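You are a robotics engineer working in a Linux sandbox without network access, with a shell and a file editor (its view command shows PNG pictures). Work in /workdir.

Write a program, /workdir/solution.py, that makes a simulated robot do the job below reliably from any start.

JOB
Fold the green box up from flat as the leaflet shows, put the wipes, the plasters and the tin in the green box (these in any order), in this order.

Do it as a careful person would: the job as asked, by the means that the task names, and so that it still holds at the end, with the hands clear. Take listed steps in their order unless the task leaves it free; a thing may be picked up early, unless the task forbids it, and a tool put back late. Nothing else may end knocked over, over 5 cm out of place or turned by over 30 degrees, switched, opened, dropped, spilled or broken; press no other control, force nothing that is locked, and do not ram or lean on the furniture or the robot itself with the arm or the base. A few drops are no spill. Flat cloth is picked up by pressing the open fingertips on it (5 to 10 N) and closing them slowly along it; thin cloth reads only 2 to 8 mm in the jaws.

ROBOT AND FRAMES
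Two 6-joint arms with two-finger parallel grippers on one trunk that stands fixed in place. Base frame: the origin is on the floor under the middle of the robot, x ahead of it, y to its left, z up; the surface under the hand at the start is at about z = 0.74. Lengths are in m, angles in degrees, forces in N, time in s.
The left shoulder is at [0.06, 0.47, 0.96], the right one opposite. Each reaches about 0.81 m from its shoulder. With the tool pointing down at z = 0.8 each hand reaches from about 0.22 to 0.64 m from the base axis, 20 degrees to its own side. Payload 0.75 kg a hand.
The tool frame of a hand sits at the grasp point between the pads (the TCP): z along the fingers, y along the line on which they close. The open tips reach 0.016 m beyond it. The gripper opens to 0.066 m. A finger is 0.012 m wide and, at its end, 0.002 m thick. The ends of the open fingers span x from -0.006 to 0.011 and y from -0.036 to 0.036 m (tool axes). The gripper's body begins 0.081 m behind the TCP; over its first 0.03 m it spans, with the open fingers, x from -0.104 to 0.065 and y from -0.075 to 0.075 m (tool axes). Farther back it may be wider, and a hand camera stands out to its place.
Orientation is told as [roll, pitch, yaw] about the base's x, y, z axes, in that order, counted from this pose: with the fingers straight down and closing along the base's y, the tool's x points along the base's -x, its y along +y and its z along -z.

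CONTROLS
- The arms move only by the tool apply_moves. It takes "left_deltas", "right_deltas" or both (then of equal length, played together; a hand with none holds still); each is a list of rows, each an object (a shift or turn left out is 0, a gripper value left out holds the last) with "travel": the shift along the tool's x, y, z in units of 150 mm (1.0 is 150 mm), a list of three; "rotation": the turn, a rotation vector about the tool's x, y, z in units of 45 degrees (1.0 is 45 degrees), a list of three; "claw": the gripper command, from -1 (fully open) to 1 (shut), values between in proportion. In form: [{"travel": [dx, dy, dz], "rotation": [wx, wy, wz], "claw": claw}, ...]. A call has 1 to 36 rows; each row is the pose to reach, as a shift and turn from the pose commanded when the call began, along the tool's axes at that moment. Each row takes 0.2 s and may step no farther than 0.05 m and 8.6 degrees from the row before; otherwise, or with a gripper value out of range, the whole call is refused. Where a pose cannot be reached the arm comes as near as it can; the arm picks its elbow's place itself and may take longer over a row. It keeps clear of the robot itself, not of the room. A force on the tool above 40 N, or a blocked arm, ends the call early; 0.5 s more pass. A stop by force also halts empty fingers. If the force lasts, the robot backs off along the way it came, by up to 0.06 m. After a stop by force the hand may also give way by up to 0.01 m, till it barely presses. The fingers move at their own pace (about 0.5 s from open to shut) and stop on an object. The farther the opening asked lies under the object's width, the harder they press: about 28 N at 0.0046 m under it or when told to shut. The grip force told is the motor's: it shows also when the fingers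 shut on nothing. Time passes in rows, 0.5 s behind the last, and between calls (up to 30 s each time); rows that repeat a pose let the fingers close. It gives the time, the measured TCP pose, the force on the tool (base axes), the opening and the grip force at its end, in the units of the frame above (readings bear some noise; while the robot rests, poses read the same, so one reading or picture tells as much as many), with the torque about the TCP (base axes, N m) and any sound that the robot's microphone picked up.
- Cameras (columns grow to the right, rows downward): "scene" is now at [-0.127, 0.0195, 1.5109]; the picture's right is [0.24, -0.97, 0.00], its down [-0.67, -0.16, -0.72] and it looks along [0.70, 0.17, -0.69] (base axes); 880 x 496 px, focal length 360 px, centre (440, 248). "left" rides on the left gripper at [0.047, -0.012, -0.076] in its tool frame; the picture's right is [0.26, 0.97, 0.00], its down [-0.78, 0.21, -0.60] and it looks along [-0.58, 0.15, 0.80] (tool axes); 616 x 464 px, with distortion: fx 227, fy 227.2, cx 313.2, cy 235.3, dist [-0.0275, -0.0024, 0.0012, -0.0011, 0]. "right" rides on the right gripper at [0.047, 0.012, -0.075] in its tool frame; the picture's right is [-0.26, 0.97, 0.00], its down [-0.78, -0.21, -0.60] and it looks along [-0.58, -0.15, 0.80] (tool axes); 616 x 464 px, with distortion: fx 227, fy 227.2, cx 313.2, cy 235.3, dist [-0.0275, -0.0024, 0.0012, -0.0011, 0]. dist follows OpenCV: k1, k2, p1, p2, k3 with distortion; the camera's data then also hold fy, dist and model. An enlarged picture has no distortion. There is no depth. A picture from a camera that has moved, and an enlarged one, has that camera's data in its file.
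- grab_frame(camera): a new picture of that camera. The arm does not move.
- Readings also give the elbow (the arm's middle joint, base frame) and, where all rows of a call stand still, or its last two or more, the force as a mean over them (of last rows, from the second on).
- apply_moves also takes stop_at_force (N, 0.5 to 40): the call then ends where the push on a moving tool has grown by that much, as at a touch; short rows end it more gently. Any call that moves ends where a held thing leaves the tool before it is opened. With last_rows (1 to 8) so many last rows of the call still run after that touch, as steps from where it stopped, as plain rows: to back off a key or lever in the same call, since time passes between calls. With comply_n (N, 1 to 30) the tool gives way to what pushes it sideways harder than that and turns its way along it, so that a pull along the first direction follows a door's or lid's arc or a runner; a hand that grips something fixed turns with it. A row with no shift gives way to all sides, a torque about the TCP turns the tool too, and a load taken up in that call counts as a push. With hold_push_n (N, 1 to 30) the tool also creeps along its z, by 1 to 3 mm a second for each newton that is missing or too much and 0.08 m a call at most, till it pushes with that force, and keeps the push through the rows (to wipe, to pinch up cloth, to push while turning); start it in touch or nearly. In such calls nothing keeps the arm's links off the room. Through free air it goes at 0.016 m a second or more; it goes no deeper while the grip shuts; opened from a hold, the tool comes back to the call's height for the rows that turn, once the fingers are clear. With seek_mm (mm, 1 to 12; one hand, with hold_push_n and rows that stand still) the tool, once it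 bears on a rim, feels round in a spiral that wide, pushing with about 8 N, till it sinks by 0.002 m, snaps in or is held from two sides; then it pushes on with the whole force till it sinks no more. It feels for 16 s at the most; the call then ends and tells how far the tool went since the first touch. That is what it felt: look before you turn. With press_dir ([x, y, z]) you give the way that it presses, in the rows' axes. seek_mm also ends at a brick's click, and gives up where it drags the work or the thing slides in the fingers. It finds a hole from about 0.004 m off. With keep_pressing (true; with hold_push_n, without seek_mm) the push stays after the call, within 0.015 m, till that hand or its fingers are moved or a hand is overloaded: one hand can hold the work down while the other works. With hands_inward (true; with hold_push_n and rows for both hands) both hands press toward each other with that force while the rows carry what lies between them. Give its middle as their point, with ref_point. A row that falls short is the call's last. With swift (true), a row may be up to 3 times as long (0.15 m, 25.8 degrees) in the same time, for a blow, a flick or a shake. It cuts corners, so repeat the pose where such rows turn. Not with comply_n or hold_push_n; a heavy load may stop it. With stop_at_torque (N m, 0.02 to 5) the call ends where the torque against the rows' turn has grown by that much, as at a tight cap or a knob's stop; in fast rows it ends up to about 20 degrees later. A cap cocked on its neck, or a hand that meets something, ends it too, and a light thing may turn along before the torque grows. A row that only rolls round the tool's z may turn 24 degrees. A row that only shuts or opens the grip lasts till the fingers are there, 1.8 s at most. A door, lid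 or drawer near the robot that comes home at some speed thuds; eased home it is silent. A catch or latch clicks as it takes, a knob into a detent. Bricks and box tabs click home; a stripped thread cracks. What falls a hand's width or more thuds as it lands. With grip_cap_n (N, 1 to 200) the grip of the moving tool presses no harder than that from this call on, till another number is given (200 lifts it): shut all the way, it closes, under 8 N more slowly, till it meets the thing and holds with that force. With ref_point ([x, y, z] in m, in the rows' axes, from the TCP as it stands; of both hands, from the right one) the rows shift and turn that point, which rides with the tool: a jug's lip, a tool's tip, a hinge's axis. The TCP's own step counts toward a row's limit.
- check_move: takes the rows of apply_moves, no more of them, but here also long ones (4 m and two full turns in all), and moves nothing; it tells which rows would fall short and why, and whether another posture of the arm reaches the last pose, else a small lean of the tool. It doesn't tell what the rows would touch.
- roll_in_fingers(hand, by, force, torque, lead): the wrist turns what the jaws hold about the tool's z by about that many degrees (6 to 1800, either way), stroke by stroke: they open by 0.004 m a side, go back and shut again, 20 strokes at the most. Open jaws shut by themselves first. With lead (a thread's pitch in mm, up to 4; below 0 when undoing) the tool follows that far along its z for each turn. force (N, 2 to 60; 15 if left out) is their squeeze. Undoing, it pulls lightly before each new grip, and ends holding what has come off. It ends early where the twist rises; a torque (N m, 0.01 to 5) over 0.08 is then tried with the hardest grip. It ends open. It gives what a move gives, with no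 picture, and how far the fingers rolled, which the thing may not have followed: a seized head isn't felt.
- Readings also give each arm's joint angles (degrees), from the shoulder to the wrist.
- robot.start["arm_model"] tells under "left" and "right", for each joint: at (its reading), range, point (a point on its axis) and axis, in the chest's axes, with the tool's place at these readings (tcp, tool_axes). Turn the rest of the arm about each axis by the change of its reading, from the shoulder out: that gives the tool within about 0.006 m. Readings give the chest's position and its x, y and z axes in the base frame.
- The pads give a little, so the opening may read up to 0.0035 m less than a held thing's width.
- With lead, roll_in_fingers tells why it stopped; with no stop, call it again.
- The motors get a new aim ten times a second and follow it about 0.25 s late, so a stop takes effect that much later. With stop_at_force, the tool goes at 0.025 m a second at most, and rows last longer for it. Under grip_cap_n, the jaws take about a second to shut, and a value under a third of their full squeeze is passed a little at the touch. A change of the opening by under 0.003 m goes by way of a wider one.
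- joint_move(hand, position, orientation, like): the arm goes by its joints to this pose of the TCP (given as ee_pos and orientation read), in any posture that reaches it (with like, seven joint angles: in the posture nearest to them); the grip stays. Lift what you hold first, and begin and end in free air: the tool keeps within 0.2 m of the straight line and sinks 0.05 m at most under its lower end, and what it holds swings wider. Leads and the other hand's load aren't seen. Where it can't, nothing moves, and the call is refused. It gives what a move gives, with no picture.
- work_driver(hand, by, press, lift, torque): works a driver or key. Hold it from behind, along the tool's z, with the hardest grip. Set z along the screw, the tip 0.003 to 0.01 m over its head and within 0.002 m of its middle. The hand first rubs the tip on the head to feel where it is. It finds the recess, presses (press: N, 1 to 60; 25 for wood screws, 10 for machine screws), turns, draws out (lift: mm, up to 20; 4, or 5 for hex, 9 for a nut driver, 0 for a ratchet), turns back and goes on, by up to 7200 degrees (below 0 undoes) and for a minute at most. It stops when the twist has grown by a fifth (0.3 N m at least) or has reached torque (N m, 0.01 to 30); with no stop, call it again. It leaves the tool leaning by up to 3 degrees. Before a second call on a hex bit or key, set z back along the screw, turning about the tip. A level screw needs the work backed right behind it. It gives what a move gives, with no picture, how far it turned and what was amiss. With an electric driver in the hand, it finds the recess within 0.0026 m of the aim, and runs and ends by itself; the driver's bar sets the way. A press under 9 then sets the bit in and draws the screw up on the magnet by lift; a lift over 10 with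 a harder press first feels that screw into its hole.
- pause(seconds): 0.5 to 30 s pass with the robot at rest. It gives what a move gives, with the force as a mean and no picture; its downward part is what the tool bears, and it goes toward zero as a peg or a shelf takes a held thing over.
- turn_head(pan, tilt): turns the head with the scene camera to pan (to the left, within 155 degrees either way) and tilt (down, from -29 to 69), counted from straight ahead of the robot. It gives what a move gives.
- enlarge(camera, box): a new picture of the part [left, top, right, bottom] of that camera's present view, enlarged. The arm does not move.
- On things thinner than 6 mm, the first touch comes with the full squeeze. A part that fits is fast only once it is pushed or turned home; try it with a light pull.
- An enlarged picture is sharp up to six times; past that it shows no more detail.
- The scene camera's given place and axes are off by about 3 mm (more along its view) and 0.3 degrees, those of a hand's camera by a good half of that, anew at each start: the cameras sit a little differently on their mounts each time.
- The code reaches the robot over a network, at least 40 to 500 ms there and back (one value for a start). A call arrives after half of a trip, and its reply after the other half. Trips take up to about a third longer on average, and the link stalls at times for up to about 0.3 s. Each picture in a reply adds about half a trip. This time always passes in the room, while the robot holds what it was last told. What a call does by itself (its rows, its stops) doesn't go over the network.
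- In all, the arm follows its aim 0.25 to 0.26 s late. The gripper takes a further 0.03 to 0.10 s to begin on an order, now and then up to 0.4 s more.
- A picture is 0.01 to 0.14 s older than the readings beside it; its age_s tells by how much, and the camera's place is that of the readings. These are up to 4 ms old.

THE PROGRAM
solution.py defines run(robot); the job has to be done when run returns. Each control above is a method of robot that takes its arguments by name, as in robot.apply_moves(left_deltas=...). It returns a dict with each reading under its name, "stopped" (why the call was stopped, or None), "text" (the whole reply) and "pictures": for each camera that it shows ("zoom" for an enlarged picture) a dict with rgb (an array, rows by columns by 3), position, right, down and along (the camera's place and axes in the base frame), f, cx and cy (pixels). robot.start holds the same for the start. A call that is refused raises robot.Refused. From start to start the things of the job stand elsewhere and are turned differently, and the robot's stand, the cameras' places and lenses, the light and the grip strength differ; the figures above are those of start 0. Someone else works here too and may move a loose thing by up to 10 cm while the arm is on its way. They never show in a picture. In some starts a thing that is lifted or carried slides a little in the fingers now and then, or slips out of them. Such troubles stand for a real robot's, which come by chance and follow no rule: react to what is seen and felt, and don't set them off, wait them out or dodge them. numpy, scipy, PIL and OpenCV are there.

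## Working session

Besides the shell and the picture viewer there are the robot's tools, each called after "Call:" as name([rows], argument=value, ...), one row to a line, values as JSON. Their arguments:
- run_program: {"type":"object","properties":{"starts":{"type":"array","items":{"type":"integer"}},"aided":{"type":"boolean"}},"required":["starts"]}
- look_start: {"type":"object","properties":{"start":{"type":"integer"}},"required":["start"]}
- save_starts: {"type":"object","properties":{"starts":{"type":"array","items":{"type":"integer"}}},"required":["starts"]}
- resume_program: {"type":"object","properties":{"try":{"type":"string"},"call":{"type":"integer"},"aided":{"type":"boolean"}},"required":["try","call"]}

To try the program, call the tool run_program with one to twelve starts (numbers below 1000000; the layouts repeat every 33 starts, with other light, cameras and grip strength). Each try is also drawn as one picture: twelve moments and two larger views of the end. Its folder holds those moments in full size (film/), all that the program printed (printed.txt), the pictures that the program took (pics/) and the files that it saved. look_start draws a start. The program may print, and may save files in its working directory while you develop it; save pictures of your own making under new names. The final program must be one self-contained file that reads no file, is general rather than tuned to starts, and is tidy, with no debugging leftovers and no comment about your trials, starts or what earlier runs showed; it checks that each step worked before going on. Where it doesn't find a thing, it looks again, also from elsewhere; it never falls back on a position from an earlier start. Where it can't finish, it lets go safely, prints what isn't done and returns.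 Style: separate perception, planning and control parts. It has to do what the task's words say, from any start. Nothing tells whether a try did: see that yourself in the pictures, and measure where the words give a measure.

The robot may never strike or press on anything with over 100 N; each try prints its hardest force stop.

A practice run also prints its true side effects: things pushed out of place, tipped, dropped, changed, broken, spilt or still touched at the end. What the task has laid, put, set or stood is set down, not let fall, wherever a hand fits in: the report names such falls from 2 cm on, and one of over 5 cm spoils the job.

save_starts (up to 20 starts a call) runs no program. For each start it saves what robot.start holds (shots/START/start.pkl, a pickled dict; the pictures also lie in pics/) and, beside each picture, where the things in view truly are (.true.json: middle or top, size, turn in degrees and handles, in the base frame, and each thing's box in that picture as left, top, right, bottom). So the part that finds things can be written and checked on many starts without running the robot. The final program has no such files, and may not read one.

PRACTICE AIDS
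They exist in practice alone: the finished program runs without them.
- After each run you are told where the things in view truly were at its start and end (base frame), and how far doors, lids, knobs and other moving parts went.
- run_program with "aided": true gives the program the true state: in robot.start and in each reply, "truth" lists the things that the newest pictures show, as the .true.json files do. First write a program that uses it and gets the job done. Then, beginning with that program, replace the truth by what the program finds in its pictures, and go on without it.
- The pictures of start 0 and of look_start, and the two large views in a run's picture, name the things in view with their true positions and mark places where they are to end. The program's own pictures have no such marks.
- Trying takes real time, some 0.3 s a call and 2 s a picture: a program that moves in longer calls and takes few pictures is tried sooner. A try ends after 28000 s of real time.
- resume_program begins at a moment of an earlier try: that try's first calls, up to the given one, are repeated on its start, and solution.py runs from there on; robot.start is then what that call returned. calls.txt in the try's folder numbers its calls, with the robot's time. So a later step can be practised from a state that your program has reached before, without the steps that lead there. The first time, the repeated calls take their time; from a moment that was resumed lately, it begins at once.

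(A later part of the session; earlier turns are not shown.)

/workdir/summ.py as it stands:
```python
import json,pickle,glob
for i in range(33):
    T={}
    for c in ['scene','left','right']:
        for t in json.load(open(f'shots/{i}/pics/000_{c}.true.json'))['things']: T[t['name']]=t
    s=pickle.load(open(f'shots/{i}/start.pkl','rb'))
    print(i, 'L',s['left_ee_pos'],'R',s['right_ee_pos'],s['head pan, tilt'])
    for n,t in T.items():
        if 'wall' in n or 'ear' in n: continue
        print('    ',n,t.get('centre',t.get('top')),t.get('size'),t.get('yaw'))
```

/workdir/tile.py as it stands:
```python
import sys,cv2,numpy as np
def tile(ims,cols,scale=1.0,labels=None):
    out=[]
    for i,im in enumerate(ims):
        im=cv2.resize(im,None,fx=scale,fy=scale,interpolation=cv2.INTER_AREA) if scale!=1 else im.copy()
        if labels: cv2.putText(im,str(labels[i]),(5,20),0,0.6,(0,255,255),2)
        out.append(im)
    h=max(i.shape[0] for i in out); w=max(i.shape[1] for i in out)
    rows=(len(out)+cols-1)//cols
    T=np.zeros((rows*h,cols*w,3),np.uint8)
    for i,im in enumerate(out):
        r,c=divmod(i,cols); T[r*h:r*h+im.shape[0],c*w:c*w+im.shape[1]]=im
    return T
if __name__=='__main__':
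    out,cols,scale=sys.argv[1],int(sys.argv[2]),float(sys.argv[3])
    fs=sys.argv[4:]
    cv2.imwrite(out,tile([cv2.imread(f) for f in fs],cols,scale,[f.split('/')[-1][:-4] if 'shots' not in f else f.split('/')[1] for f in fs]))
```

Call:
run_program(starts=[6], aided=true)

```text
start 6: the program ran to its end; ended at 10 s after 9 calls; force stops 0; side effects: none; picture: runs/003_start6/film.png
truly, at the start (base frame, m): green box middle [0.51, 0.05, 0.741], turned -92.0 degrees; wipes middle [0.353, -0.259, 0.762], turned -96.0 degrees; green box inside top [0.514, 0.049, 0.743], turned -92.0 degrees; plasters middle [0.433, -0.262, 0.759], turned -93.0 degrees; tin middle [0.513, -0.266, 0.761], turned -92.0 degrees; green box front wall middle [0.42, 0.053, 0.741], turned to 0.0 degrees (shut 90.0, open 0.0); green box left front ear middle [0.426, 0.175, 0.741], turned to 0.0 degrees (shut 90.0, open 0.0); green box right front ear middle [0.417, -0.069, 0.741], turned to 0.0 degrees (shut 90.0, open 0.0); green box left outer wall middle [0.515, 0.177, 0.741], turned to 0.0 degrees (shut 90.0, open 0.0); green box left wall top middle [0.516, 0.209, 0.741], turned to 0.0 degrees (shut 90.0, open 0.0); green box left inner wall middle [0.517, 0.241, 0.741], turned to 0.0 degrees (shut 90.0, open 0.0); green box right outer wall middle [0.506, -0.078, 0.741], turned to 0.0 degrees (shut 90.0, open 0.0); green box right wall top middle [0.504, -0.11, 0.741], turned to 0.0 degrees (shut 90.0, open 0.0); green box back wall middle [0.601, 0.046, 0.741], turned to 0.0 degrees (shut 90.0, open 0.0); green box left back ear middle [0.604, 0.169, 0.741], turned to 0.0 degrees (shut 90.0, open 0.0); green box right inner wall middle [0.503, -0.142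, 0.741], turned to 0.0 degrees (shut 90.0, open 0.0)
truly, at the end (base frame, m): green box middle [0.51, 0.05, 0.741], turned -92.0 degrees; wipes middle [0.353, -0.259, 0.762], turned -96.0 degrees; green box inside top [0.514, 0.049, 0.743], turned -92.0 degrees; plasters middle [0.433, -0.262, 0.759], turned -93.0 degrees; tin middle [0.513, -0.266, 0.761], turned -92.0 degrees; small bamboo board middle [0.438, -0.263, 0.743], turned -92.0 degrees
truly, parts that move: green box front wall turns from 90 (shut) to 0 (open) degrees: 0 at the start, 0 to 0 on the way, 0 at the end; green box left front ear turns from 90 (shut) to 0 (open) degrees: 0 at the start, 0 to 0 on the way, 0 at the end; green box right front ear turns from 90 (shut) to 0 (open) degrees: 0 at the start, 0 to 0 on the way, 0 at the end; green box left outer wall turns from 90 (shut) to 0 (open) degrees: 0 at the start, 0 to 0 on the way, 0 at the end; green box left wall top turns from 90 (shut) to 0 (open) degrees: 0 at the start, 0 to 0 on the way, 0 at the end; green box left inner wall turns from 90 (shut) to 0 (open) degrees: 0 at the start, 0 to 0 on the way, 0 at the end; green box right outer wall turns from 90 (shut) to 0 (open) degrees: 0 at the start, 0 to 0 on the way, 0 at the end; green box right wall top turns from 90 (shut) to 0 (open) degrees: 0 at the start, 0 to 0 on the way, 0 at the end
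.2]
left_wrist_force: [-0.6, -0.5, -0.4]
left_wrist_torque: [0.03, -0.06, 0.01]
left_gripper_width: 0.066
left_grip_force: 0.0
left_joint angles: [13.0, -20.9, 0.0, 76.2, 0.1, 125.5, 12.9]
left_elbow: [0.0071, 0.482, 1.2626]
right_ee_pos: [0.2995, -0.4409, 1.0959]
right_orientation: [0.2, 0.4, 0.1]
right_wrist_force: [1.6, 0.4, 1.5]
right_wrist_torque: [-0.04, -0.09, -0.02]
right_gripper_width: 0.0659
right_grip_force: 0.2
right_joint angles: [6.7, -21.7, 0.0, 105.0, 0.2, 97.2, 6.6]
right_elbow: [0.0047, -0.4764, 1.2592]
chest position: [0.0, 0.0001, 0.9601]
chest axes: [[1.0, 0.0, 0.0], [0.0, 1.0, 0.0], [0.0, 0.0, 1.0]]
head pan, tilt: [5.0, 42.0]
taken
3.54 times; it has an f, cx and cy of its own
{'position': array([-0.1237,  0.0073,  1.5134]), 'right': array([ 0.087 , -0.9962,  0.    ]), 'down': array([-0.6665, -0.0582, -0.7432]), 'along': array([ 0.7404,  0.0646, -0.669 ]), 'f': 1402.6, 'cx': 688.0, 'cy': 524.3, 'age_s': 0.096, 'rgb': (496, 880, 3)}
7.09 times; it has an f, cx and cy of its own
{'position': array([-0.1237,  0.0073,  1.5134]), 'right': array([ 0.087 , -0.9962,  0.    ]), 'down': array([-0.6665, -0.0582, -0.7432]), 'along': array([ 0.7404,  0.0646, -0.669 ]), 'f': 2805.1, 'cx': 1254.9, 'cy': 977.8, 'age_s': 0.097, 'rgb': (496, 880, 3)}
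7.09 times; it has an f, cx and cy of its own
{'position': array([-0.1237,  0.0073,  1.5134]), 'right': array([ 0.087 , -0.9962,  0.    ]), 'down': array([-0.6665, -0.0582, -0.7432]), 'along': array([ 0.7404,  0.0646, -0.669 ]), 'f': 2805.1, 'cx': 688.0, 'cy': 977.8, 'age_s': 0.099, 'rgb': (496, 880, 3)}
7.09 times; it has an f, cx and cy of its own
{'position': array([-0.1237,  0.0073,  1.5134]), 'right': array([ 0.087 , -0.9962,  0.    ]), 'down': array([-0.6665, -0.0582, -0.7432]), 'along': array([ 0.7404,  0.0646, -0.669 ]), 'f': 2805.1, 'cx': 1254.9, 'cy': 623.5, 'age_s': 0.097, 'rgb': (496, 880, 3)}
7.09 times; it has an f, cx and cy of its own
{'position': array([-0.1237,  0.0073,  1.5134]), 'right': array([ 0.087 , -0.9962,  0.    ]), 'down': array([-0.6665, -0.0582, -0.7432]), 'along': array([ 0.7404,  0.0646, -0.669 ]), 'f': 2805.1, 'cx': 688.0, 'cy': 623.5, 'age_s': 0.095, 'rgb': (496, 880, 3)}
3.52 times; it has an f, cx and cy of its own
{'position': array([-0.1237,  0.0073,  1.5134]), 'right': array([ 0.087 , -0.9962,  0.    ]), 'down': array([-0.6665, -0.0582, -0.7432]), 'along': array([ 0.7404,  0.0646, -0.669 ]), 'f': 1393.5, 'cx': 387.2, 'cy': 12.2, 'age_s': 0.117, 'rgb': (496, 880, 3)}
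```

```bash
cd /workdir; ls -R runs/003_start6; cat runs/003_start6/calls.txt; head -60 runs/003_start6/printed.txt
```

```text
runs/003_start6:
calls.txt
film
film.png
pics
printed.txt
solution.py

runs/003_start6/film:
00_0s.png
01_0s.png
02_0s.png
03_5s.png
04_5s.png
05_5s.png
06_5s.png
07_5s.png
08_5s.png
09_10s.png
10_10s.png
11_10s.png

runs/003_start6/pics:
000_left.json
000_left.png
000_right.json
000_right.png
000_scene.json
000_scene.png
003_scene.json
003_scene.png
004_zoom.json
004_zoom.png
005_zoom.json
005_zoom.png
006_zoom.json
006_zoom.png
007_zoom.json
007_zoom.png
008_zoom.json
008_zoom.png
009_zoom.json
009_zoom.png
1 3.2 s apply_moves
2 4.8 s turn_head
3 5.2 s grab_frame
4 5.9 s enlarge
5 6.6 s enlarge
6 7.3 s enlarge
7 8.0 s enlarge
8 8.7 s enlarge
9 9.4 s enlarge
time: 3.2
left_ee_pos: [0.2478, 0.426, 1.2321]
left_orientation: [0.1, 0.8, -0.2]
left_wrist_force: [0.3, 0.4, -1.9]
left_wrist_torque: [0.03, -0.08, -0.01]
left_gripper_width: 0.066
left_grip_force: 0.1
left_joint angles: [13.1, -20.8, 0.0, 76.2, 0.1, 125.5, 13.0]
left_elbow: [0.0071, 0.482, 1.2626]
left hand out of reach, approached as far as the arm can: row 12 (row 12: joint 5 at its end (1 is at the shoulder); short by 0.018 m and 0.0 degrees)
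right_ee_pos: [0.2998, -0.4409, 1.0961]
right_orientation: [0.2, 0.4, 0.1]
right_wrist_force: [2.7, 0.6, 0.8]
right_wrist_torque: [0.01, -0.13, -0.02]
right_gripper_width: 0.0659
right_grip_force: 0.1
right_joint angles: [6.8, -21.6, 0.0, 104.9, 0.2, 97.1, 6.7]
right_elbow: [0.0047, -0.4764, 1.2592]
left joints allow a turn about the tool's z of: [180.0, -160.0]
right joints allow a turn about the tool's z of: [160.0, -180.0]
chest position: [0.0, 0.0001, 0.9601]
chest axes: [[1.0, 0.0, 0.0], [0.0, 1.0, 0.0], [0.0, 0.0, 1.0]]
head pan, tilt: [-3.0, 50.2]
['stopped', 'text', 'time', 'left_ee_pos', 'left_orientation', 'left_wrist_force', 'left_wrist_torque', 'left_gripper_width', 'left_grip_force', 'left_joint angles', 'left_elbow', 'left hand out of reach, approached as far as the arm can', 'right_ee_pos', 'right_orientation', 'right_wrist_force', 'right_wrist_torque', 'right_gripper_width', 'right_grip_force', 'right_joint angles', 'right_elbow', "left joints allow a turn about the tool's z of", "right joints allow a turn about the tool's z of", 'chest position', 'chest axes', 'head pan, tilt', 'truth', 'pictures'] []
time: 4.8
left_ee_pos: [0.2477, 0.4263, 1.2326]
left_orientation: [0.1, 0.8, -0.2]
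left_wrist_force: [-0.6, -0.5, -0.4]
left_wrist_torque: [0.03, -0.06, 0.01]
left_gripper_width: 0.066
left_grip_force: 0.0
left_joint angles: [13.0, -20.9, 0.0, 76.2, 0.1, 125.5, 12.9]
left_elbow: [0.0071, 0.482, 1.2626]
right_ee_pos: [0.2995, -0.4409, 1.0959]
right_orientation: [0.2, 0.4, 0.1]
right_wrist_force: [1.6, 0.4, 1.5]
right_wrist_torque: [-0.04, -0.09, -0.02]
right_gripper_width: 0.0659
right_grip_force: 0.2
right_joint angles: [6.7, -21.7, 0.0, 105.0, 0.2, 97.2, 6.6]
right_elbow: [0.0047, -0.4764, 1.2592]
chest position: [0.0, 0.0001, 0.9601]
chest axes: [[1.0, 0.0, 0.0], [0.0, 1.0, 0.0], [0.0, 0.0, 1.0]]
head pan, tilt: [5.0, 42.0]
taken
3.54 times; it has an f, cx and cy of its own
{'position': array([-0.1237,  0.0073,  1.5134]), 'right': array([ 0.087 , -0.9962,  0.    ]), 'down': array([-0.6665, -0.0582, -0.7432]), 'along': array([ 0.7404,  0.0646, -0.669 ]), 'f': 1402.6, 'cx': 688.0, 'cy': 524.3, 'age_s': 0.096, 'rgb': (496, 880, 3)}
7.09 times; it has an f, cx and cy of its own
{'position': array([-0.1237,  0.0073,  1.5134]), 'right': array([ 0.087 , -0.9962,  0.    ]), 'down': array([-0.6665, -0.0582, -0.7432]), 'along': array([ 0.7404,  0.0646, -0.669 ]), 'f': 2805.1, 'cx': 1254.9, 'cy': 977.8, 'age_s': 0.097, 'rgb': (496, 880, 3)}
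7.09 times; it has an f, cx and cy of its own
{'position': array([-0.1237,  0.0073,  1.5134]), 'right': array([ 0.087 , -0.9962,  0.    ]), 'down': array([-0.6665, -0.0582, -0.7432]), 'along': array([ 0.7404,  0.0646, -0.669 ]), 'f': 2805.1, 'cx': 688.0, 'cy': 977.8, 'age_s': 0.099, 'rgb': (496, 880, 3)}
7.09 times; it has an f, cx and cy of its own
{'position': array([-0.1237,  0.0073,  1.5134]), 'right': array([ 0.087 , -0.9962,  0.    ]), 'down': array([-0.6665, -0.0582, -0.7432]), 'along': array([ 0.7404,  0.0646, -0.669 ]), 'f': 2805.1, 'cx': 1254.9, 'cy': 623.5, 'age_s': 0.097, 'rgb': (496, 880, 3)}
7.09 times; it has an f, cx and cy of its own
{'position': array([-0.1237,  0.0073,  1.5134]), 'right': array([ 0.087 , -0.9962,  0.    ]), 'down': array([-0.6665, -0.0582, -0.7432]), 'along': array([ 0.7404,  0.0646, -0.669 ]), 'f': 2805.1, 'cx': 688.0, 'cy': 623.5, 'age_s': 0.095, 'rgb': (496, 880, 3)}
3.52 times; it has an f, cx and cy of its own
{'position': array([-0.1237,  0.0073,  1.5134]), 'right': array([ 0.087 , -0.9962,  0.    ]), 'down': array([-0.6665, -0.0582, -0.7432]), 'along': array([ 0.7404,  0.0646, -0.669 ]), 'f': 1393.5, 'cx': 387.2, 'cy': 12.2, 'age_s': 0.117, 'rgb': (496, 880, 3)}
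```

```bash
cd /workdir; python3 tile.py v/a.png 2 1 runs/003_start6/pics/00[4-9]_zoom.png
```

```text
(no output)
```

View /workdir/v/a.png

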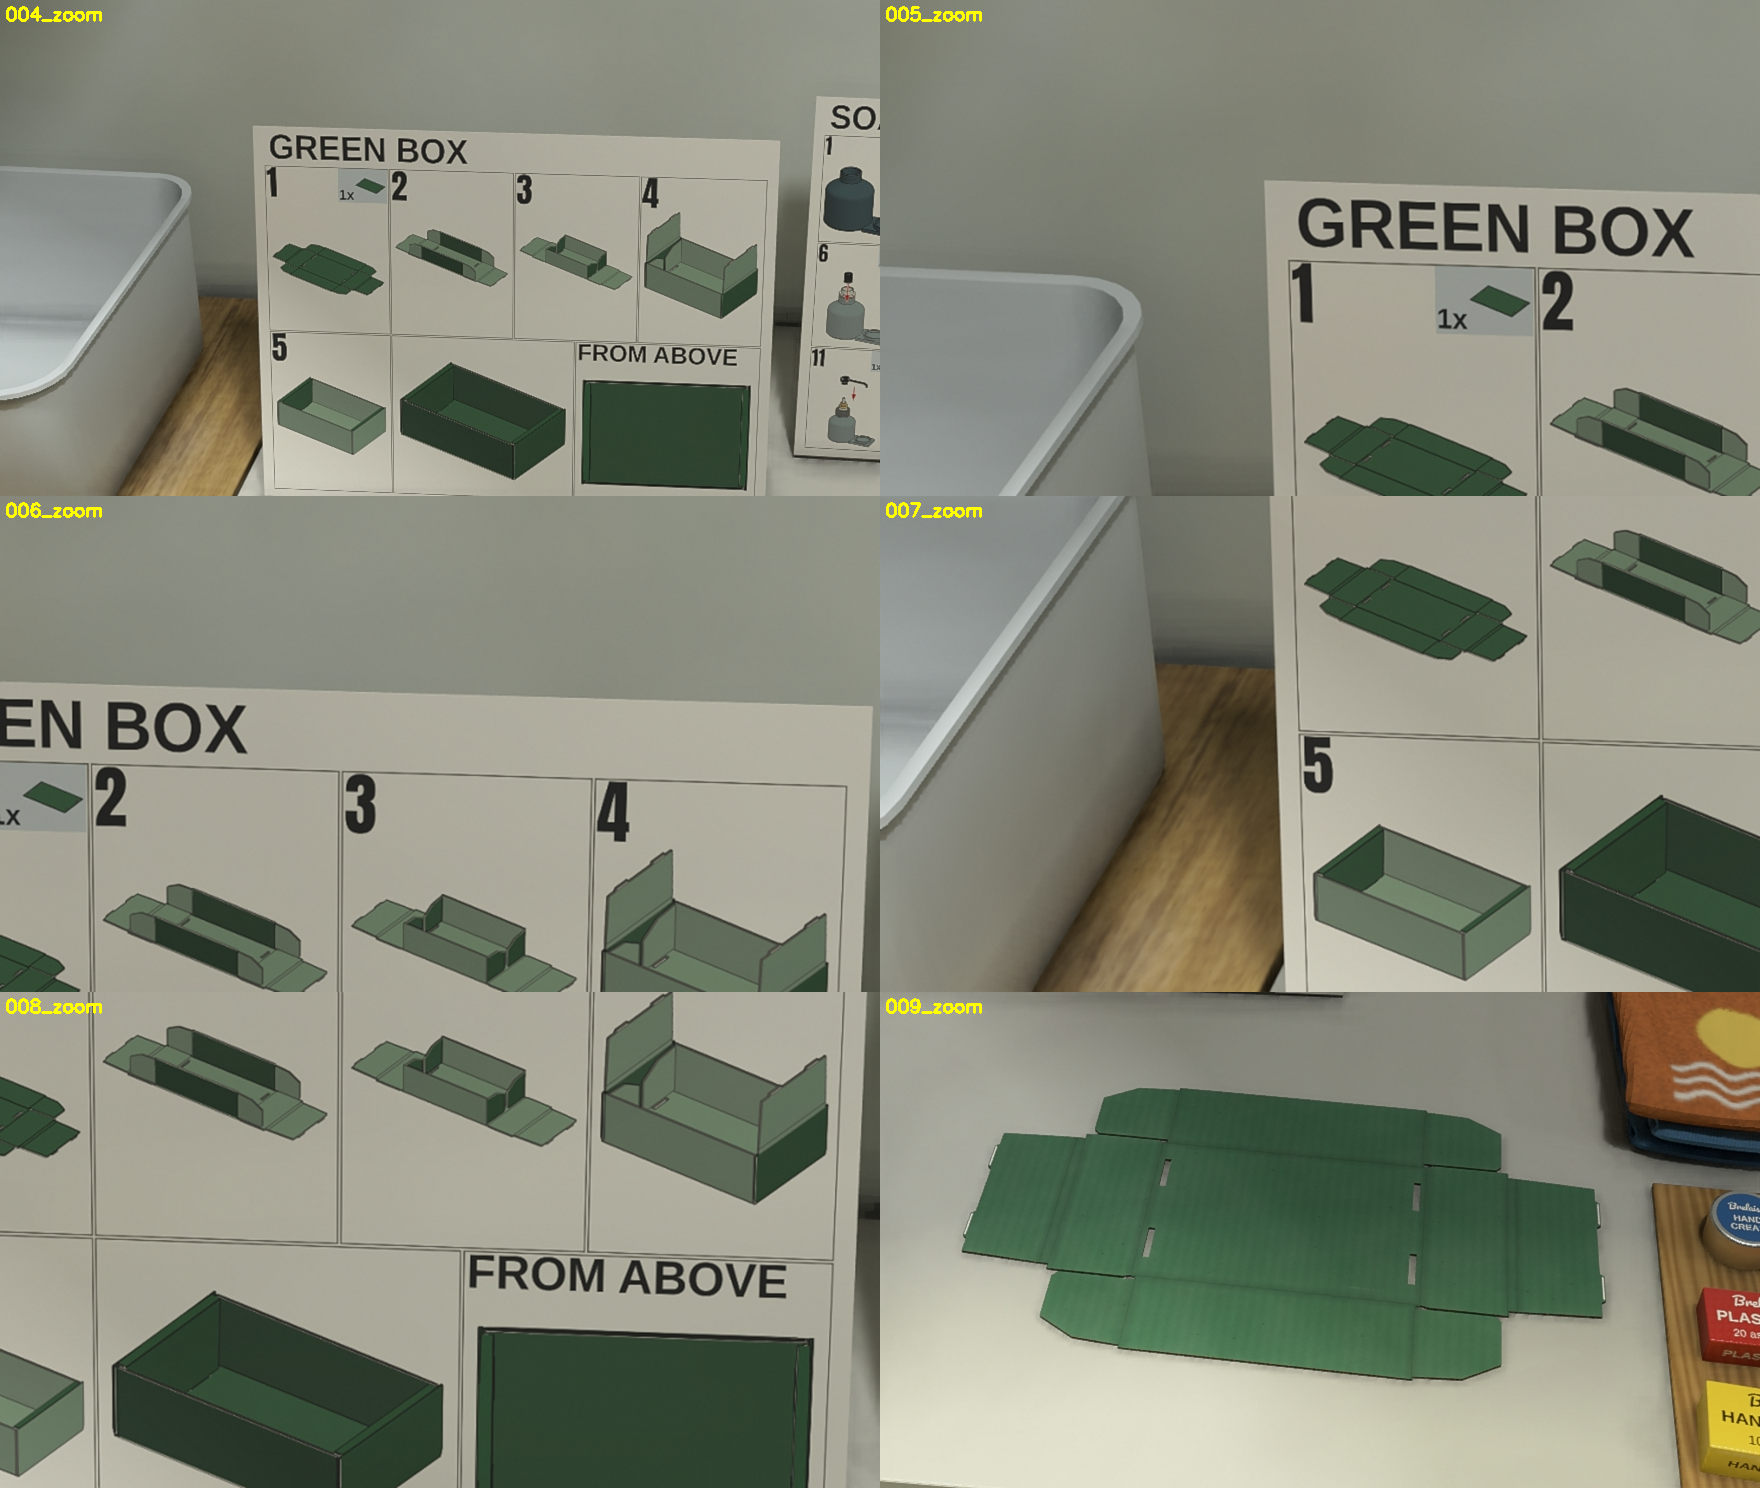

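```bash
cd /workdir
cat > geo.py <<'E'
import json,numpy as np,collections
D=collections.defaultdict(list)
for i in range(33):
    T={}
    for c in ['scene','left','right']:
        for t in json.load(open(f'shots/{i}/pics/000_{c}.true.json'))['things']: T[t['name']]=t
    b=T['green box']; c=np.array(b['centre']); a=np.radians(b['yaw'])
    R=np.array([[np.cos(a),-np.sin(a),0],[np.sin(a),np.cos(a),0],[0,0,1]])
    for n,t in T.items():
        if not n.startswith('green box '): continue
        for k in ('centre','pivot','top'):
            if k in t: D[n,k].append(R.T@(np.array(t[k])-c)*1000)
        for h in t.get('handles',[]): D[n,'handle'].append(R.T@(np.array(h)-c)*1000)
        if 'axis' in t: D[n,'axis'].append(R.T@np.array(t['axis']))
for k in sorted(D): print(k,len(D[k]),np.round(np.mean(D[k],0),1),np.round(np.std(D[k],0),1))
E
python3 geo.py
cat > lib.py <<'E'
import numpy as np, time
from scipy.spatial.transform import Rotation as Rot
np.set_printoptions(precision=4,suppress=True,linewidth=200)
R0=np.diag([-1.,1,-1])
def rpy(r,p,y): return Rot.from_euler('xyz',[r,p,y],degrees=True).as_matrix()@R0
def torpy(R): return Rot.from_matrix(R@R0).as_euler('xyz',degrees=True)
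class Rig:
    def __init__(s,robot):
        s.robot=robot; s.o=robot.start; s.cmd={h:s.pose(h) for h in('left','right')}
    def pose(s,h): return np.array(s.o[h+'_ee_pos']),rpy(*s.o[h+'_orientation'])
    def rows(s,h,p,R,n,claw):
        p0,Rc=s.cmd[h]; d=Rc.T@(p-p0); w=Rot.from_matrix(Rc.T@R).as_rotvec(degrees=True)
        out=[]
        for i in range(n):
            f=(i+1)/n; r={'travel':list(d*f/0.15),'rotation':list(w*f/45)}
            if claw is not None: r['claw']=claw
            out.append(r)
        return out
    def go(s,h,p,R=None,claw=None,step=0.03,**kw):
        p=np.array(p,float); p0,Rc=s.cmd[h]
        if R is None: R=Rc
        a=np.degrees(Rot.from_matrix(Rc.T@R).magnitude())
        n=int(max(1,np.ceil(np.linalg.norm(p-p0)/step),np.ceil(a/7)))
        s.o=s.robot.apply_moves(**{h+'_deltas':s.rows(h,p,R,min(n,36),claw)},**kw); s.cmd[h]=(p,R)
        s.show(h); return s.o
    def show(s,h):
        o=s.o
        print('t',o['time'],h,'cmd',s.cmd[h][0],np.round(torpy(s.cmd[h][1]),1),'at',o[h+'_ee_pos'],o[h+'_orientation'],'F',o[h+'_wrist_force'],'w',o[h+'_gripper_width'],o['stopped'],[v for k,v in o.items() if 'reach' in k or 'sound' in k or 'heard' in k])
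    def zoom(s,pt,half):
        c=s.robot.start['pictures']['scene']; d=np.array(pt)-c['position']
        u=c['cx']+c['f']*d@c['right']/(d@c['along']); v=c['cy']+c['f']*d@c['down']/(d@c['along'])
        return s.robot.enlarge(camera='scene',box=[int(u-half*1.77),int(v-half),int(u+half*1.77),int(v+half)])
E
cat > solution.py <<'E'
import os,sys
def run(robot):
    print(os.getcwd(),os.listdir('.'),__file__)
    import lib
    from lib import rpy,np,time
    g=lib.Rig(robot)
    t=time.time()
    g.go('right',[0.3,-0.4,1.0])
    g.go('left',[0.35,0.1,1.1],rpy(0,0,0)); g.zoom([0.35,0.1,1.17],55)
    g.go('left',[0.35,0.1,1.1],rpy(0,0,-90)); g.zoom([0.35,0.1,1.17],55)
    g.go('left',[0.35,0.0,1.0],rpy(0,-50,-90)); g.zoom([0.35,0.05,1.05],45)
    g.go('left',[0.35,0.0,1.0],rpy(-60,0,0),claw=1); g.zoom([0.35,0.05,1.03],45)
    g.zoom([0.35,0.0,1.0],30)
    g.go('left',[0.45,0.1,0.92],rpy(0,0,0),claw=-1)
    o=robot.grab_frame(camera='left'); print(o.keys()); print(o['truth'])
    g.go('left',[0.47,0.08,0.85],rpy(0,30,0),claw=-1)
    o=robot.grab_frame(camera='left')
    g.go('left',[0.42,0.05,0.78],rpy(0,0,0),claw=-1)
    o=robot.grab_frame(camera='left')
    o=robot.enlarge(camera='left',box=[200,100,430,260])
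    print(time.time()-t)
E
```

```text
('green box back wall', 'axis') 33 [ 1. -0.  0.] [0. 0. 0.]
('green box back wall', 'centre') 33 [ 0.1 90.6  0. ] [0.5 0.4 0. ]
('green box back wall', 'pivot') 33 [ 0.1 61.6  0. ] [0.5 0.4 0. ]
('green box front wall', 'axis') 30 [-1.  0.  0.] [0. 0. 0.]
('green box front wall', 'centre') 30 [ -0.3 -90.6   0. ] [0.6 0.4 0. ]
('green box front wall', 'pivot') 30 [ -0.2 -61.4   0. ] [0.6 0.4 0. ]
('green box inside', 'top') 33 [-0.1  4.1  2. ] [0.5 0.5 0. ]
('green box left back ear', 'axis') 28 [0. 1. 0.] [0. 0. 0.]
('green box left back ear', 'centre') 28 [-122.3   89.4    0. ] [0.6 0.6 0. ]
('green box left back ear', 'handle') 28 [-144.3   85.5    0. ] [0.7 0.7 0. ]
('green box left back ear', 'pivot') 28 [-94.8  91.4   0. ] [0.7 0.6 0. ]
('green box left front ear', 'axis') 18 [0. 1. 0.] [0. 0. 0.]
('green box left front ear', 'centre') 18 [-122.5  -89.2    0. ] [0.7 0.7 0. ]
('green box left front ear', 'handle') 18 [-144.6  -85.     0. ] [0.6 0.7 0. ]
('green box left front ear', 'pivot') 18 [-95.3 -91.1   0. ] [0.7 0.5 0. ]
('green box left inner wall', 'axis') 7 [-0.  1.  0.] [0. 0. 0.]
('green box left inner wall', 'centre') 7 [-1.918e+02  1.000e-01  0.000e+00] [0.4 0.8 0. ]
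('green box left inner wall', 'handle') 7 [-212.4    0.     0. ] [0.4 1.1 0. ]
('green box left inner wall', 'pivot') 7 [-1.632e+02 -1.000e-01  0.000e+00] [0.3 0.7 0. ]
('green box left outer wall', 'axis') 31 [0. 1. 0.] [0. 0. 0.]
('green box left outer wall', 'centre') 31 [-127.6    0.2    0. ] [0.4 0.6 0. ]
('green box left outer wall', 'pivot') 31 [-98.4   0.2   0. ] [0.5 0.5 0. ]
('green box left wall top', 'axis') 25 [0. 1. 0.] [0. 0. 0.]
('green box left wall top', 'centre') 25 [-159.9    0.3    0. ] [0.5 0.8 0. ]
('green box left wall top', 'pivot') 25 [-156.4    0.3    0. ] [0.4 0.7 0. ]
('green box right back ear', 'axis') 30 [-0. -1.  0.] [0. 0. 0.]
('green box right back ear', 'centre') 30 [122.3  89.1   0. ] [0.6 0.7 0. ]
('green box right back ear', 'handle') 30 [144.5  85.1   0. ] [0.7 0.8 0. ]
('green box right back ear', 'pivot') 30 [95.  91.1  0. ] [0.6 0.6 0. ]
('green box right front ear', 'axis') 33 [-0. -1.  0.] [0. 0. 0.]
('green box right front ear', 'centre') 33 [122.1 -89.4   0. ] [0.6 0.7 0. ]
('green box right front ear', 'handle') 33 [144.2 -85.4   0. ] [0.6 0.8 0. ]
('green box right front ear', 'pivot') 33 [ 94.7 -91.3   0. ] [0.5 0.6 0. ]
('green box right inner wall', 'axis') 31 [-0. -1.  0.] [0. 0. 0.]
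('green box right inner wall', 'centre') 31 [191.5  -0.2   0. ] [0.4 1.  0. ]
('green box right inner wall', 'handle') 31 [212.4  -0.3   0. ] [0.5 1.1 0. ]
('green box right inner wall', 'pivot') 31 [163.1  -0.2   0. ] [0.3 0.9 0. ]
('green box right outer wall', 'axis') 33 [-0. -1.  0.] [0. 0. 0.]
('green box right outer wall', 'centre') 33 [ 1.275e+02 -1.000e-01  0.000e+00] [0.5 0.7 0. ]
('green box right outer wall', 'pivot') 33 [98.2 -0.1  0. ] [0.4 0.6 0. ]
('green box right wall top', 'axis') 32 [-0. -1.  0.] [0. 0. 0.]
('green box right wall top', 'centre') 32 [159.8  -0.2   0. ] [0.4 0.8 0. ]
('green box right wall top', 'pivot') 32 [ 1.563e+02 -1.000e-01  0.000e+00] [0.4 0.9 0. ]
```

Call:
run_program(starts=[6], aided=true)

```text
start 6: the program crashed; ended at 0 s after 0 calls; force stops 0; side effects: none; picture: runs/004_start6/film.png
truly, at the start (base frame, m): green box middle [0.51, 0.05, 0.741], turned -92.0 degrees; wipes middle [0.353, -0.259, 0.762], turned -96.0 degrees; green box inside top [0.514, 0.049, 0.743], turned -92.0 degrees; plasters middle [0.433, -0.262, 0.759], turned -93.0 degrees; tin middle [0.513, -0.266, 0.761], turned -92.0 degrees; green box front wall middle [0.42, 0.053, 0.741], turned to 0.0 degrees (shut 90.0, open 0.0); green box left front ear middle [0.426, 0.175, 0.741], turned to 0.0 degrees (shut 90.0, open 0.0); green box right front ear middle [0.417, -0.069, 0.741], turned to 0.0 degrees (shut 90.0, open 0.0); green box left outer wall middle [0.515, 0.177, 0.741], turned to 0.0 degrees (shut 90.0, open 0.0); green box left wall top middle [0.516, 0.209, 0.741], turned to 0.0 degrees (shut 90.0, open 0.0); green box left inner wall middle [0.517, 0.241, 0.741], turned to 0.0 degrees (shut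 90.0, open 0.0); green box right outer wall middle [0.506, -0.078, 0.741], turned to 0.0 degrees (shut 90.0, open 0.0); green box right wall top middle [0.504, -0.11, 0.741], turned to 0.0 degrees (shut 90.0, open 0.0); green box back wall middle [0.601, 0.046, 0.741], turned to 0.0 degrees (shut 90.0, open 0.0); green box left back ear middle [0.604, 0.169, 0.741], turned to 0.0 degrees (shut 90.0, open 0.0); green box right inner wall middle [0.503, -0.142, 0.741], turned to 0.0 degrees (shut 90.0, open 0.0)
truly, at the end (base frame, m): green box middle [0.51, 0.05, 0.741], turned -92.0 degrees; wipes middle [0.353, -0.259, 0.762], turned -96.0 degrees; green box inside top [0.514, 0.049, 0.743], turned -92.0 degrees; plasters middle [0.433, -0.262, 0.759], turned -93.0 degrees; tin middle [0.513, -0.266, 0.761], turned -92.0 degrees; green box front wall middle [0.42, 0.053, 0.741], turned to 0.0 degrees (shut 90.0, open 0.0); green box left front ear middle [0.426, 0.175, 0.741], turned to 0.0 degrees (shut 90.0, open 0.0); green box right front ear middle [0.417, -0.069, 0.741], turned to 0.0 degrees (shut 90.0, open 0.0); green box left outer wall middle [0.515, 0.177, 0.741], turned to 0.0 degrees (shut 90.0, open 0.0); green box left wall top middle [0.516, 0.209, 0.741], turned to 0.0 degrees (shut 90.0, open 0.0); green box left inner wall middle [0.517, 0.241, 0.741], turned to 0.0 degrees (shut 90.0, open 0.0); green box right outer wall middle [0.506, -0.078, 0.741], turned to 0.0 degrees (shut 90.0, open 0.0); green box right wall top middle [0.504, -0.11, 0.741], turned to 0.0 degrees (shut 90.0, open 0.0); green box back wall middle [0.601, 0.046, 0.741], turned to 0.0 degrees (shut 90.0, open 0.0); green box left back ear middle [0.604, 0.169, 0.741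], turned to 0.0 degrees (shut 90.0, open 0.0); green box right inner wall middle [0.503, -0.142, 0.741], turned to 0.0 degrees (shut 90.0, open 0.0)
truly, parts that move: green box front wall turns from 90 (shut) to 0 (open) degrees: 0 at the start, 0 to 0 on the way, 0 at the end; green box left front ear turns from 90 (shut) to 0 (open) degrees: 0 at the start, 0 to 0 on the way, 0 at the end; green box right front ear turns from 90 (shut) to 0 (open) degrees: 0 at the start, 0 to 0 on the way, 0 at the end; green box left outer wall turns from 90 (shut) to 0 (open) degrees: 0 at the start, 0 to 0 on the way, 0 at the end; green box left wall top turns from 90 (shut) to 0 (open) degrees: 0 at the start, 0 to 0 on the way, 0 at the end; green box left inner wall turns from 90 (shut) to 0 (open) degrees: 0 at the start, 0 to 0 on the way, 0 at the end; green box right outer wall turns from 90 (shut) to 0 (open) degrees: 0 at the start, 0 to 0 on the way, 0 at the end; green box right wall top turns from 90 (shut) to 0 (open) degrees: 0 at the start, 0 to 0 on the way, 0 at the end
/workdir/runs/004_start6 ['.link', 'solution.py', 'printed.txt', 'pics'] solution.py
Traceback (most recent call last):
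  File "solution.py", line 4, in run
    import lib
ModuleNotFoundError: No module named 'lib'
```

```bash
cd /workdir; sed -i 's/^import os,sys/import os,sys\nsys.path.insert(0,"\/workdir")/' solution.py
```

```text
(no output)
```

Call:
run_program(starts=[6], aided=true)

```text
start 6: the program ran to its end; ended at 27 s after 17 calls; force stops 0; side effects: none; picture: runs/005_start6/film.png
truly, at the start (base frame, m): green box middle [0.51, 0.05, 0.741], turned -92.0 degrees; wipes middle [0.353, -0.259, 0.762], turned -96.0 degrees; green box inside top [0.514, 0.049, 0.743], turned -92.0 degrees; plasters middle [0.433, -0.262, 0.759], turned -93.0 degrees; tin middle [0.513, -0.266, 0.761], turned -92.0 degrees; green box front wall middle [0.42, 0.053, 0.741], turned to 0.0 degrees (shut 90.0, open 0.0); green box left front ear middle [0.426, 0.175, 0.741], turned to 0.0 degrees (shut 90.0, open 0.0); green box right front ear middle [0.417, -0.069, 0.741], turned to 0.0 degrees (shut 90.0, open 0.0); green box left outer wall middle [0.515, 0.177, 0.741], turned to 0.0 degrees (shut 90.0, open 0.0); green box left wall top middle [0.516, 0.209, 0.741], turned to 0.0 degrees (shut 90.0, open 0.0); green box left inner wall middle [0.517, 0.241, 0.741], turned to 0.0 degrees (shut 90.0, open 0.0); green box right outer wall middle [0.506, -0.078, 0.741], turned to 0.0 degrees (shut 90.0, open 0.0); green box right wall top middle [0.504, -0.11, 0.741], turned to 0.0 degrees (shut 90.0, open 0.0); green box back wall middle [0.601, 0.046, 0.741], turned to 0.0 degrees (shut 90.0, open 0.0); green box left back ear middle [0.604, 0.169, 0.741], turned to 0.0 degrees (shut 90.0, open 0.0); green box right inner wall middle [0.503,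 -0.142, 0.741], turned to 0.0 degrees (shut 90.0, open 0.0)
truly, at the end (base frame, m): green box middle [0.51, 0.05, 0.741], turned -92.0 degrees; wipes middle [0.353, -0.259, 0.762], turned -96.0 degrees; green box inside top [0.514, 0.049, 0.743], turned -92.0 degrees; plasters middle [0.433, -0.262, 0.759], turned -93.0 degrees; tin middle [0.513, -0.266, 0.761], turned -92.0 degrees; green box front wall middle [0.42, 0.053, 0.741], turned to 0.0 degrees (shut 90.0, open 0.0); green box left front ear middle [0.426, 0.175, 0.741], turned to 0.0 degrees (shut 90.0, open 0.0); green box right front ear middle [0.417, -0.069, 0.741], turned to 0.0 degrees (shut 90.0, open 0.0); green box left outer wall middle [0.515, 0.177, 0.741], turned to 0.0 degrees (shut 90.0, open 0.0); green box right outer wall middle [0.506, -0.078, 0.741], turned to 0.0 degrees (shut 90.0, open 0.0); green box back wall middle [0.601, 0.046, 0.741], turned to 0.0 degrees (shut 90.0, open 0.0); green box left wall top middle [0.516, 0.209, 0.741], turned to 0.0 degrees (shut 90.0, open 0.0); green box right wall top middle [0.504, -0.11, 0.741], turned to 0.0 degrees (shut 90.0, open 0.0); green box left inner wall middle [0.517, 0.241, 0.741], turned to 0.0 degrees (shut 90.0, open 0.0); green box left back ear middle [0.604, 0.169, 0.741], turned to 0.0 degrees (shut 90.0, open 0.0); green box right inner wall middle [0.503, -0.142, 0.741], turned to 0.0 degrees (shut 90.0, open 0.0)
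truly, parts that move: green box front wall turns from 90 (shut) to 0 (open) degrees: 0 at the start, 0 to 0 on the way, 0 at the end; green box left front ear turns from 90 (shut) to 0 (open) degrees: 0 at the start, 0 to 0 on the way, 0 at the end; green box right front ear turns from 90 (shut) to 0 (open) degrees: 0 at the start, 0 to 0 on the way, 0 at the end; green box left outer wall turns from 90 (shut) to 0 (open) degrees: 0 at the start, 0 to 0 on the way, 0 at the end; green box left wall top turns from 90 (shut) to 0 (open) degrees: 0 at the start, 0 to 0 on the way, 0 at the end; green box left inner wall turns from 90 (shut) to 0 (open) degrees: 0 at the start, 0 to 0 on the way, 0 at the end; green box right outer wall turns from 90 (shut) to 0 (open) degrees: 0 at the start, 0 to 0 on the way, 0 at the end; green box right wall top turns from 90 (shut) to 0 (open) degrees: 0 at the start, 0 to 0 on the way, 0 at the end
 'turns', 'axis': [0.04, 1.0, 0.0], 'pivot': [0.449, 0.052, 0.741], 'now': 0.0, 'shut_open': [90.0, 0.0]}, {'name': 'green box left front ear', 'centre': [0.426, 0.175, 0.741], 'handles': [[0.43, 0.197, 0.741]], 'moves': 'turns', 'axis': [1.0, -0.04, 0.0], 'pivot': [0.423, 0.148, 0.741], 'now': 0.0, 'shut_open': [90.0, 0.0]}, {'name': 'green box left outer wall', 'centre': [0.515, 0.177, 0.741], 'moves': 'turns', 'axis': [1.0, -0.04, 0.0], 'pivot': [0.514, 0.148, 0.741], 'now': 0.0, 'shut_open': [90.0, 0.0]}, {'name': 'green box left wall top', 'centre': [0.516, 0.209, 0.741], 'moves': 'turns', 'axis': [1.0, -0.04, 0.0], 'pivot': [0.516, 0.206, 0.741], 'now': 0.0, 'shut_open': [90.0, 0.0]}, {'name': 'green box left inner wall', 'centre': [0.517, 0.241, 0.741], 'handles': [[0.518, 0.262, 0.741]], 'moves': 'turns', 'axis': [1.0, -0.04, 0.0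], 'pivot': [0.516, 0.213, 0.741], 'now': 0.0, 'shut_open': [90.0, 0.0]}, {'name': 'green box back wall', 'centre': [0.601, 0.046, 0.741], 'moves': 'turns', 'axis': [-0.04, -1.0, 0.0], 'pivot': [0.572, 0.047, 0.741], 'now': 0.0, 'shut_open': [90.0, 0.0]}, {'name': 'green box right front ear', 'centre': [0.417, -0.069, 0.741], 'handles': [[0.42, -0.092, 0.741]], 'moves': 'turns', 'axis': [-1.0, 0.04, 0.0], 'pivot': [0.416, -0.042, 0.741], 'now': 0.0, 'shut_open': [90.0, 0.0]}, {'name': 'green box left back ear', 'centre': [0.604, 0.169, 0.741], 'handles': [[0.601, 0.191, 0.741]], 'moves': 'turns', 'axis': [1.0, -0.04, 0.0], 'pivot': [0.605, 0.141, 0.741], 'now': 0.0, 'shut_open': [90.0, 0.0]}, {'name': 'green box right outer wall', 'centre': [0.506, -0.078, 0.741], 'moves': 'turns', 'axis': [-1.0, 0.04, 0.0], 'pivot': [0.507, -0.049, 0.741], 'now': 0.0, 'shut_open': [90.0, 0.0]}, {'name': 'green box right wall top', 'centre': [0.504, -0.11, 0.741], 'moves': 'turns', 'axis': [-1.0, 0.04, 0.0], 'pivot': [0.505, -0.107, 0.741], 'now': 0.0, 'shut_open': [90.0, 0.0]}, {'name': 'green box right back ear', 'centre': [0.595, -0.076, 0.741], 'handles': [[0.59, -0.098, 0.741]], 'moves': 'turns', 'axis': [-1.0, 0.04, 0.0], 'pivot': [0.598, -0.049, 0.741], 'now': 0.0, 'shut_open': [90.0, 0.0]}]
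t 22.5 left cmd [0.47 0.08 0.85] [ 0. 30.  0.] at [0.4608, 0.0873, 0.8854] [-0.1, 15.5, -0.1] F [-2.1, 1.4, 0.8] w 0.0656 None ['row 3 (row 3: the arm is stretched; short by 0.006 m and 2.0 degrees)']
t 25.2 left cmd [0.42 0.05 0.78] [0. 0. 0.] at [0.4272, 0.0597, 0.7923] [0.9, -13.1, -0.1] F [3.6, -4.2, -1.6] w 0.0656 None []
22.205159664154053
```

```bash
cd /workdir; R=$(ls -d runs/* | tail -1); cut -c1-260 $R/printed.txt; ls $R/pics/*.png; python3 tile.py v/a.png 2 1 $R/pics/*zoom.png;  python3 tile.py v/b.png 3 1 $R/pics/0[1-9]*left.png
```

```text
/workdir/runs/005_start6 ['.link', 'solution.py', 'printed.txt', 'pics'] solution.py
t 2.5 right cmd [ 0.3 -0.4  1. ] [-0.6  0.4  0.1] at [0.2995, -0.3969, 0.9988] [-0.1, 0.9, 0.1] F [1.1, 0.6, 1.0] w 0.0659 None []
t 4.3 left cmd [0.35 0.1  1.1 ] [0. 0. 0.] at [0.3477, 0.1001, 1.1023] [-0.1, -0.2, 0.1] F [-2.9, 3.6, -3.0] w 0.066 None []
t 8.6 left cmd [0.35 0.1  1.1 ] [  0.   0. -90.] at [0.3503, 0.1004, 1.101] [0.2, -0.2, -90.0] F [1.0, -0.6, 0.2] w 0.066 None []
t 11.8 left cmd [0.35 0.   1.  ] [ -0. -50. -90.] at [0.3477, 0.0001, 1.0071] [0.9, -50.2, -91.3] F [0.4, -1.0, 0.0] w 0.066 None []
t 16.1 left cmd [0.35 0.   1.  ] [-60.   0.   0.] at [0.35, -0.001, 0.9982] [-59.8, -0.2, -0.6] F [1.5, -1.1, 0.5] w 0.0 None []
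t 20.2 left cmd [0.45 0.1  0.92] [0. 0. 0.] at [0.4482, 0.0998, 0.9226] [-0.7, 0.2, -0.1] F [-3.0, 3.4, -1.5] w 0.0656 None []
dict_keys(['stopped', 'text', 'taken', 'truth', 'pictures'])
[{'name': 'green box', 'centre': [0.51, 0.05, 0.741], 'size': [0.196, 0.123, 0.003], 'yaw': -92.0, 'tilt': 0, 'foot_top_z': [0.74, 0.743]}, {'name': 'wipes', 'centre': [0.353, -0.259, 0.762], 'size': [0.086, 0.046, 0.03], 'yaw': -96.0, 'tilt': 0, 'foot_top_z':
t 22.5 left cmd [0.47 0.08 0.85] [ 0. 30.  0.] at [0.4608, 0.0873, 0.8854] [-0.1, 15.5, -0.1] F [-2.1, 1.4, 0.8] w 0.0656 None ['row 3 (row 3: the arm is stretched; short by 0.006 m and 2.0 degrees)']
t 25.2 left cmd [0.42 0.05 0.78] [0. 0. 0.] at [0.4272, 0.0597, 0.7923] [0.9, -13.1, -0.1] F [3.6, -4.2, -1.6] w 0.0656 None []
22.205159664154053
runs/005_start6/pics/000_left.png
runs/005_start6/pics/000_right.png
runs/005_start6/pics/000_scene.png
runs/005_start6/pics/003_zoom.png
runs/005_start6/pics/006_zoom.png
runs/005_start6/pics/008_zoom.png
runs/005_start6/pics/011_zoom.png
runs/005_start6/pics/012_zoom.png
runs/005_start6/pics/014_left.png
runs/005_start6/pics/017_left.png
runs/005_start6/pics/019_left.png
runs/005_start6/pics/020_zoom.png
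```

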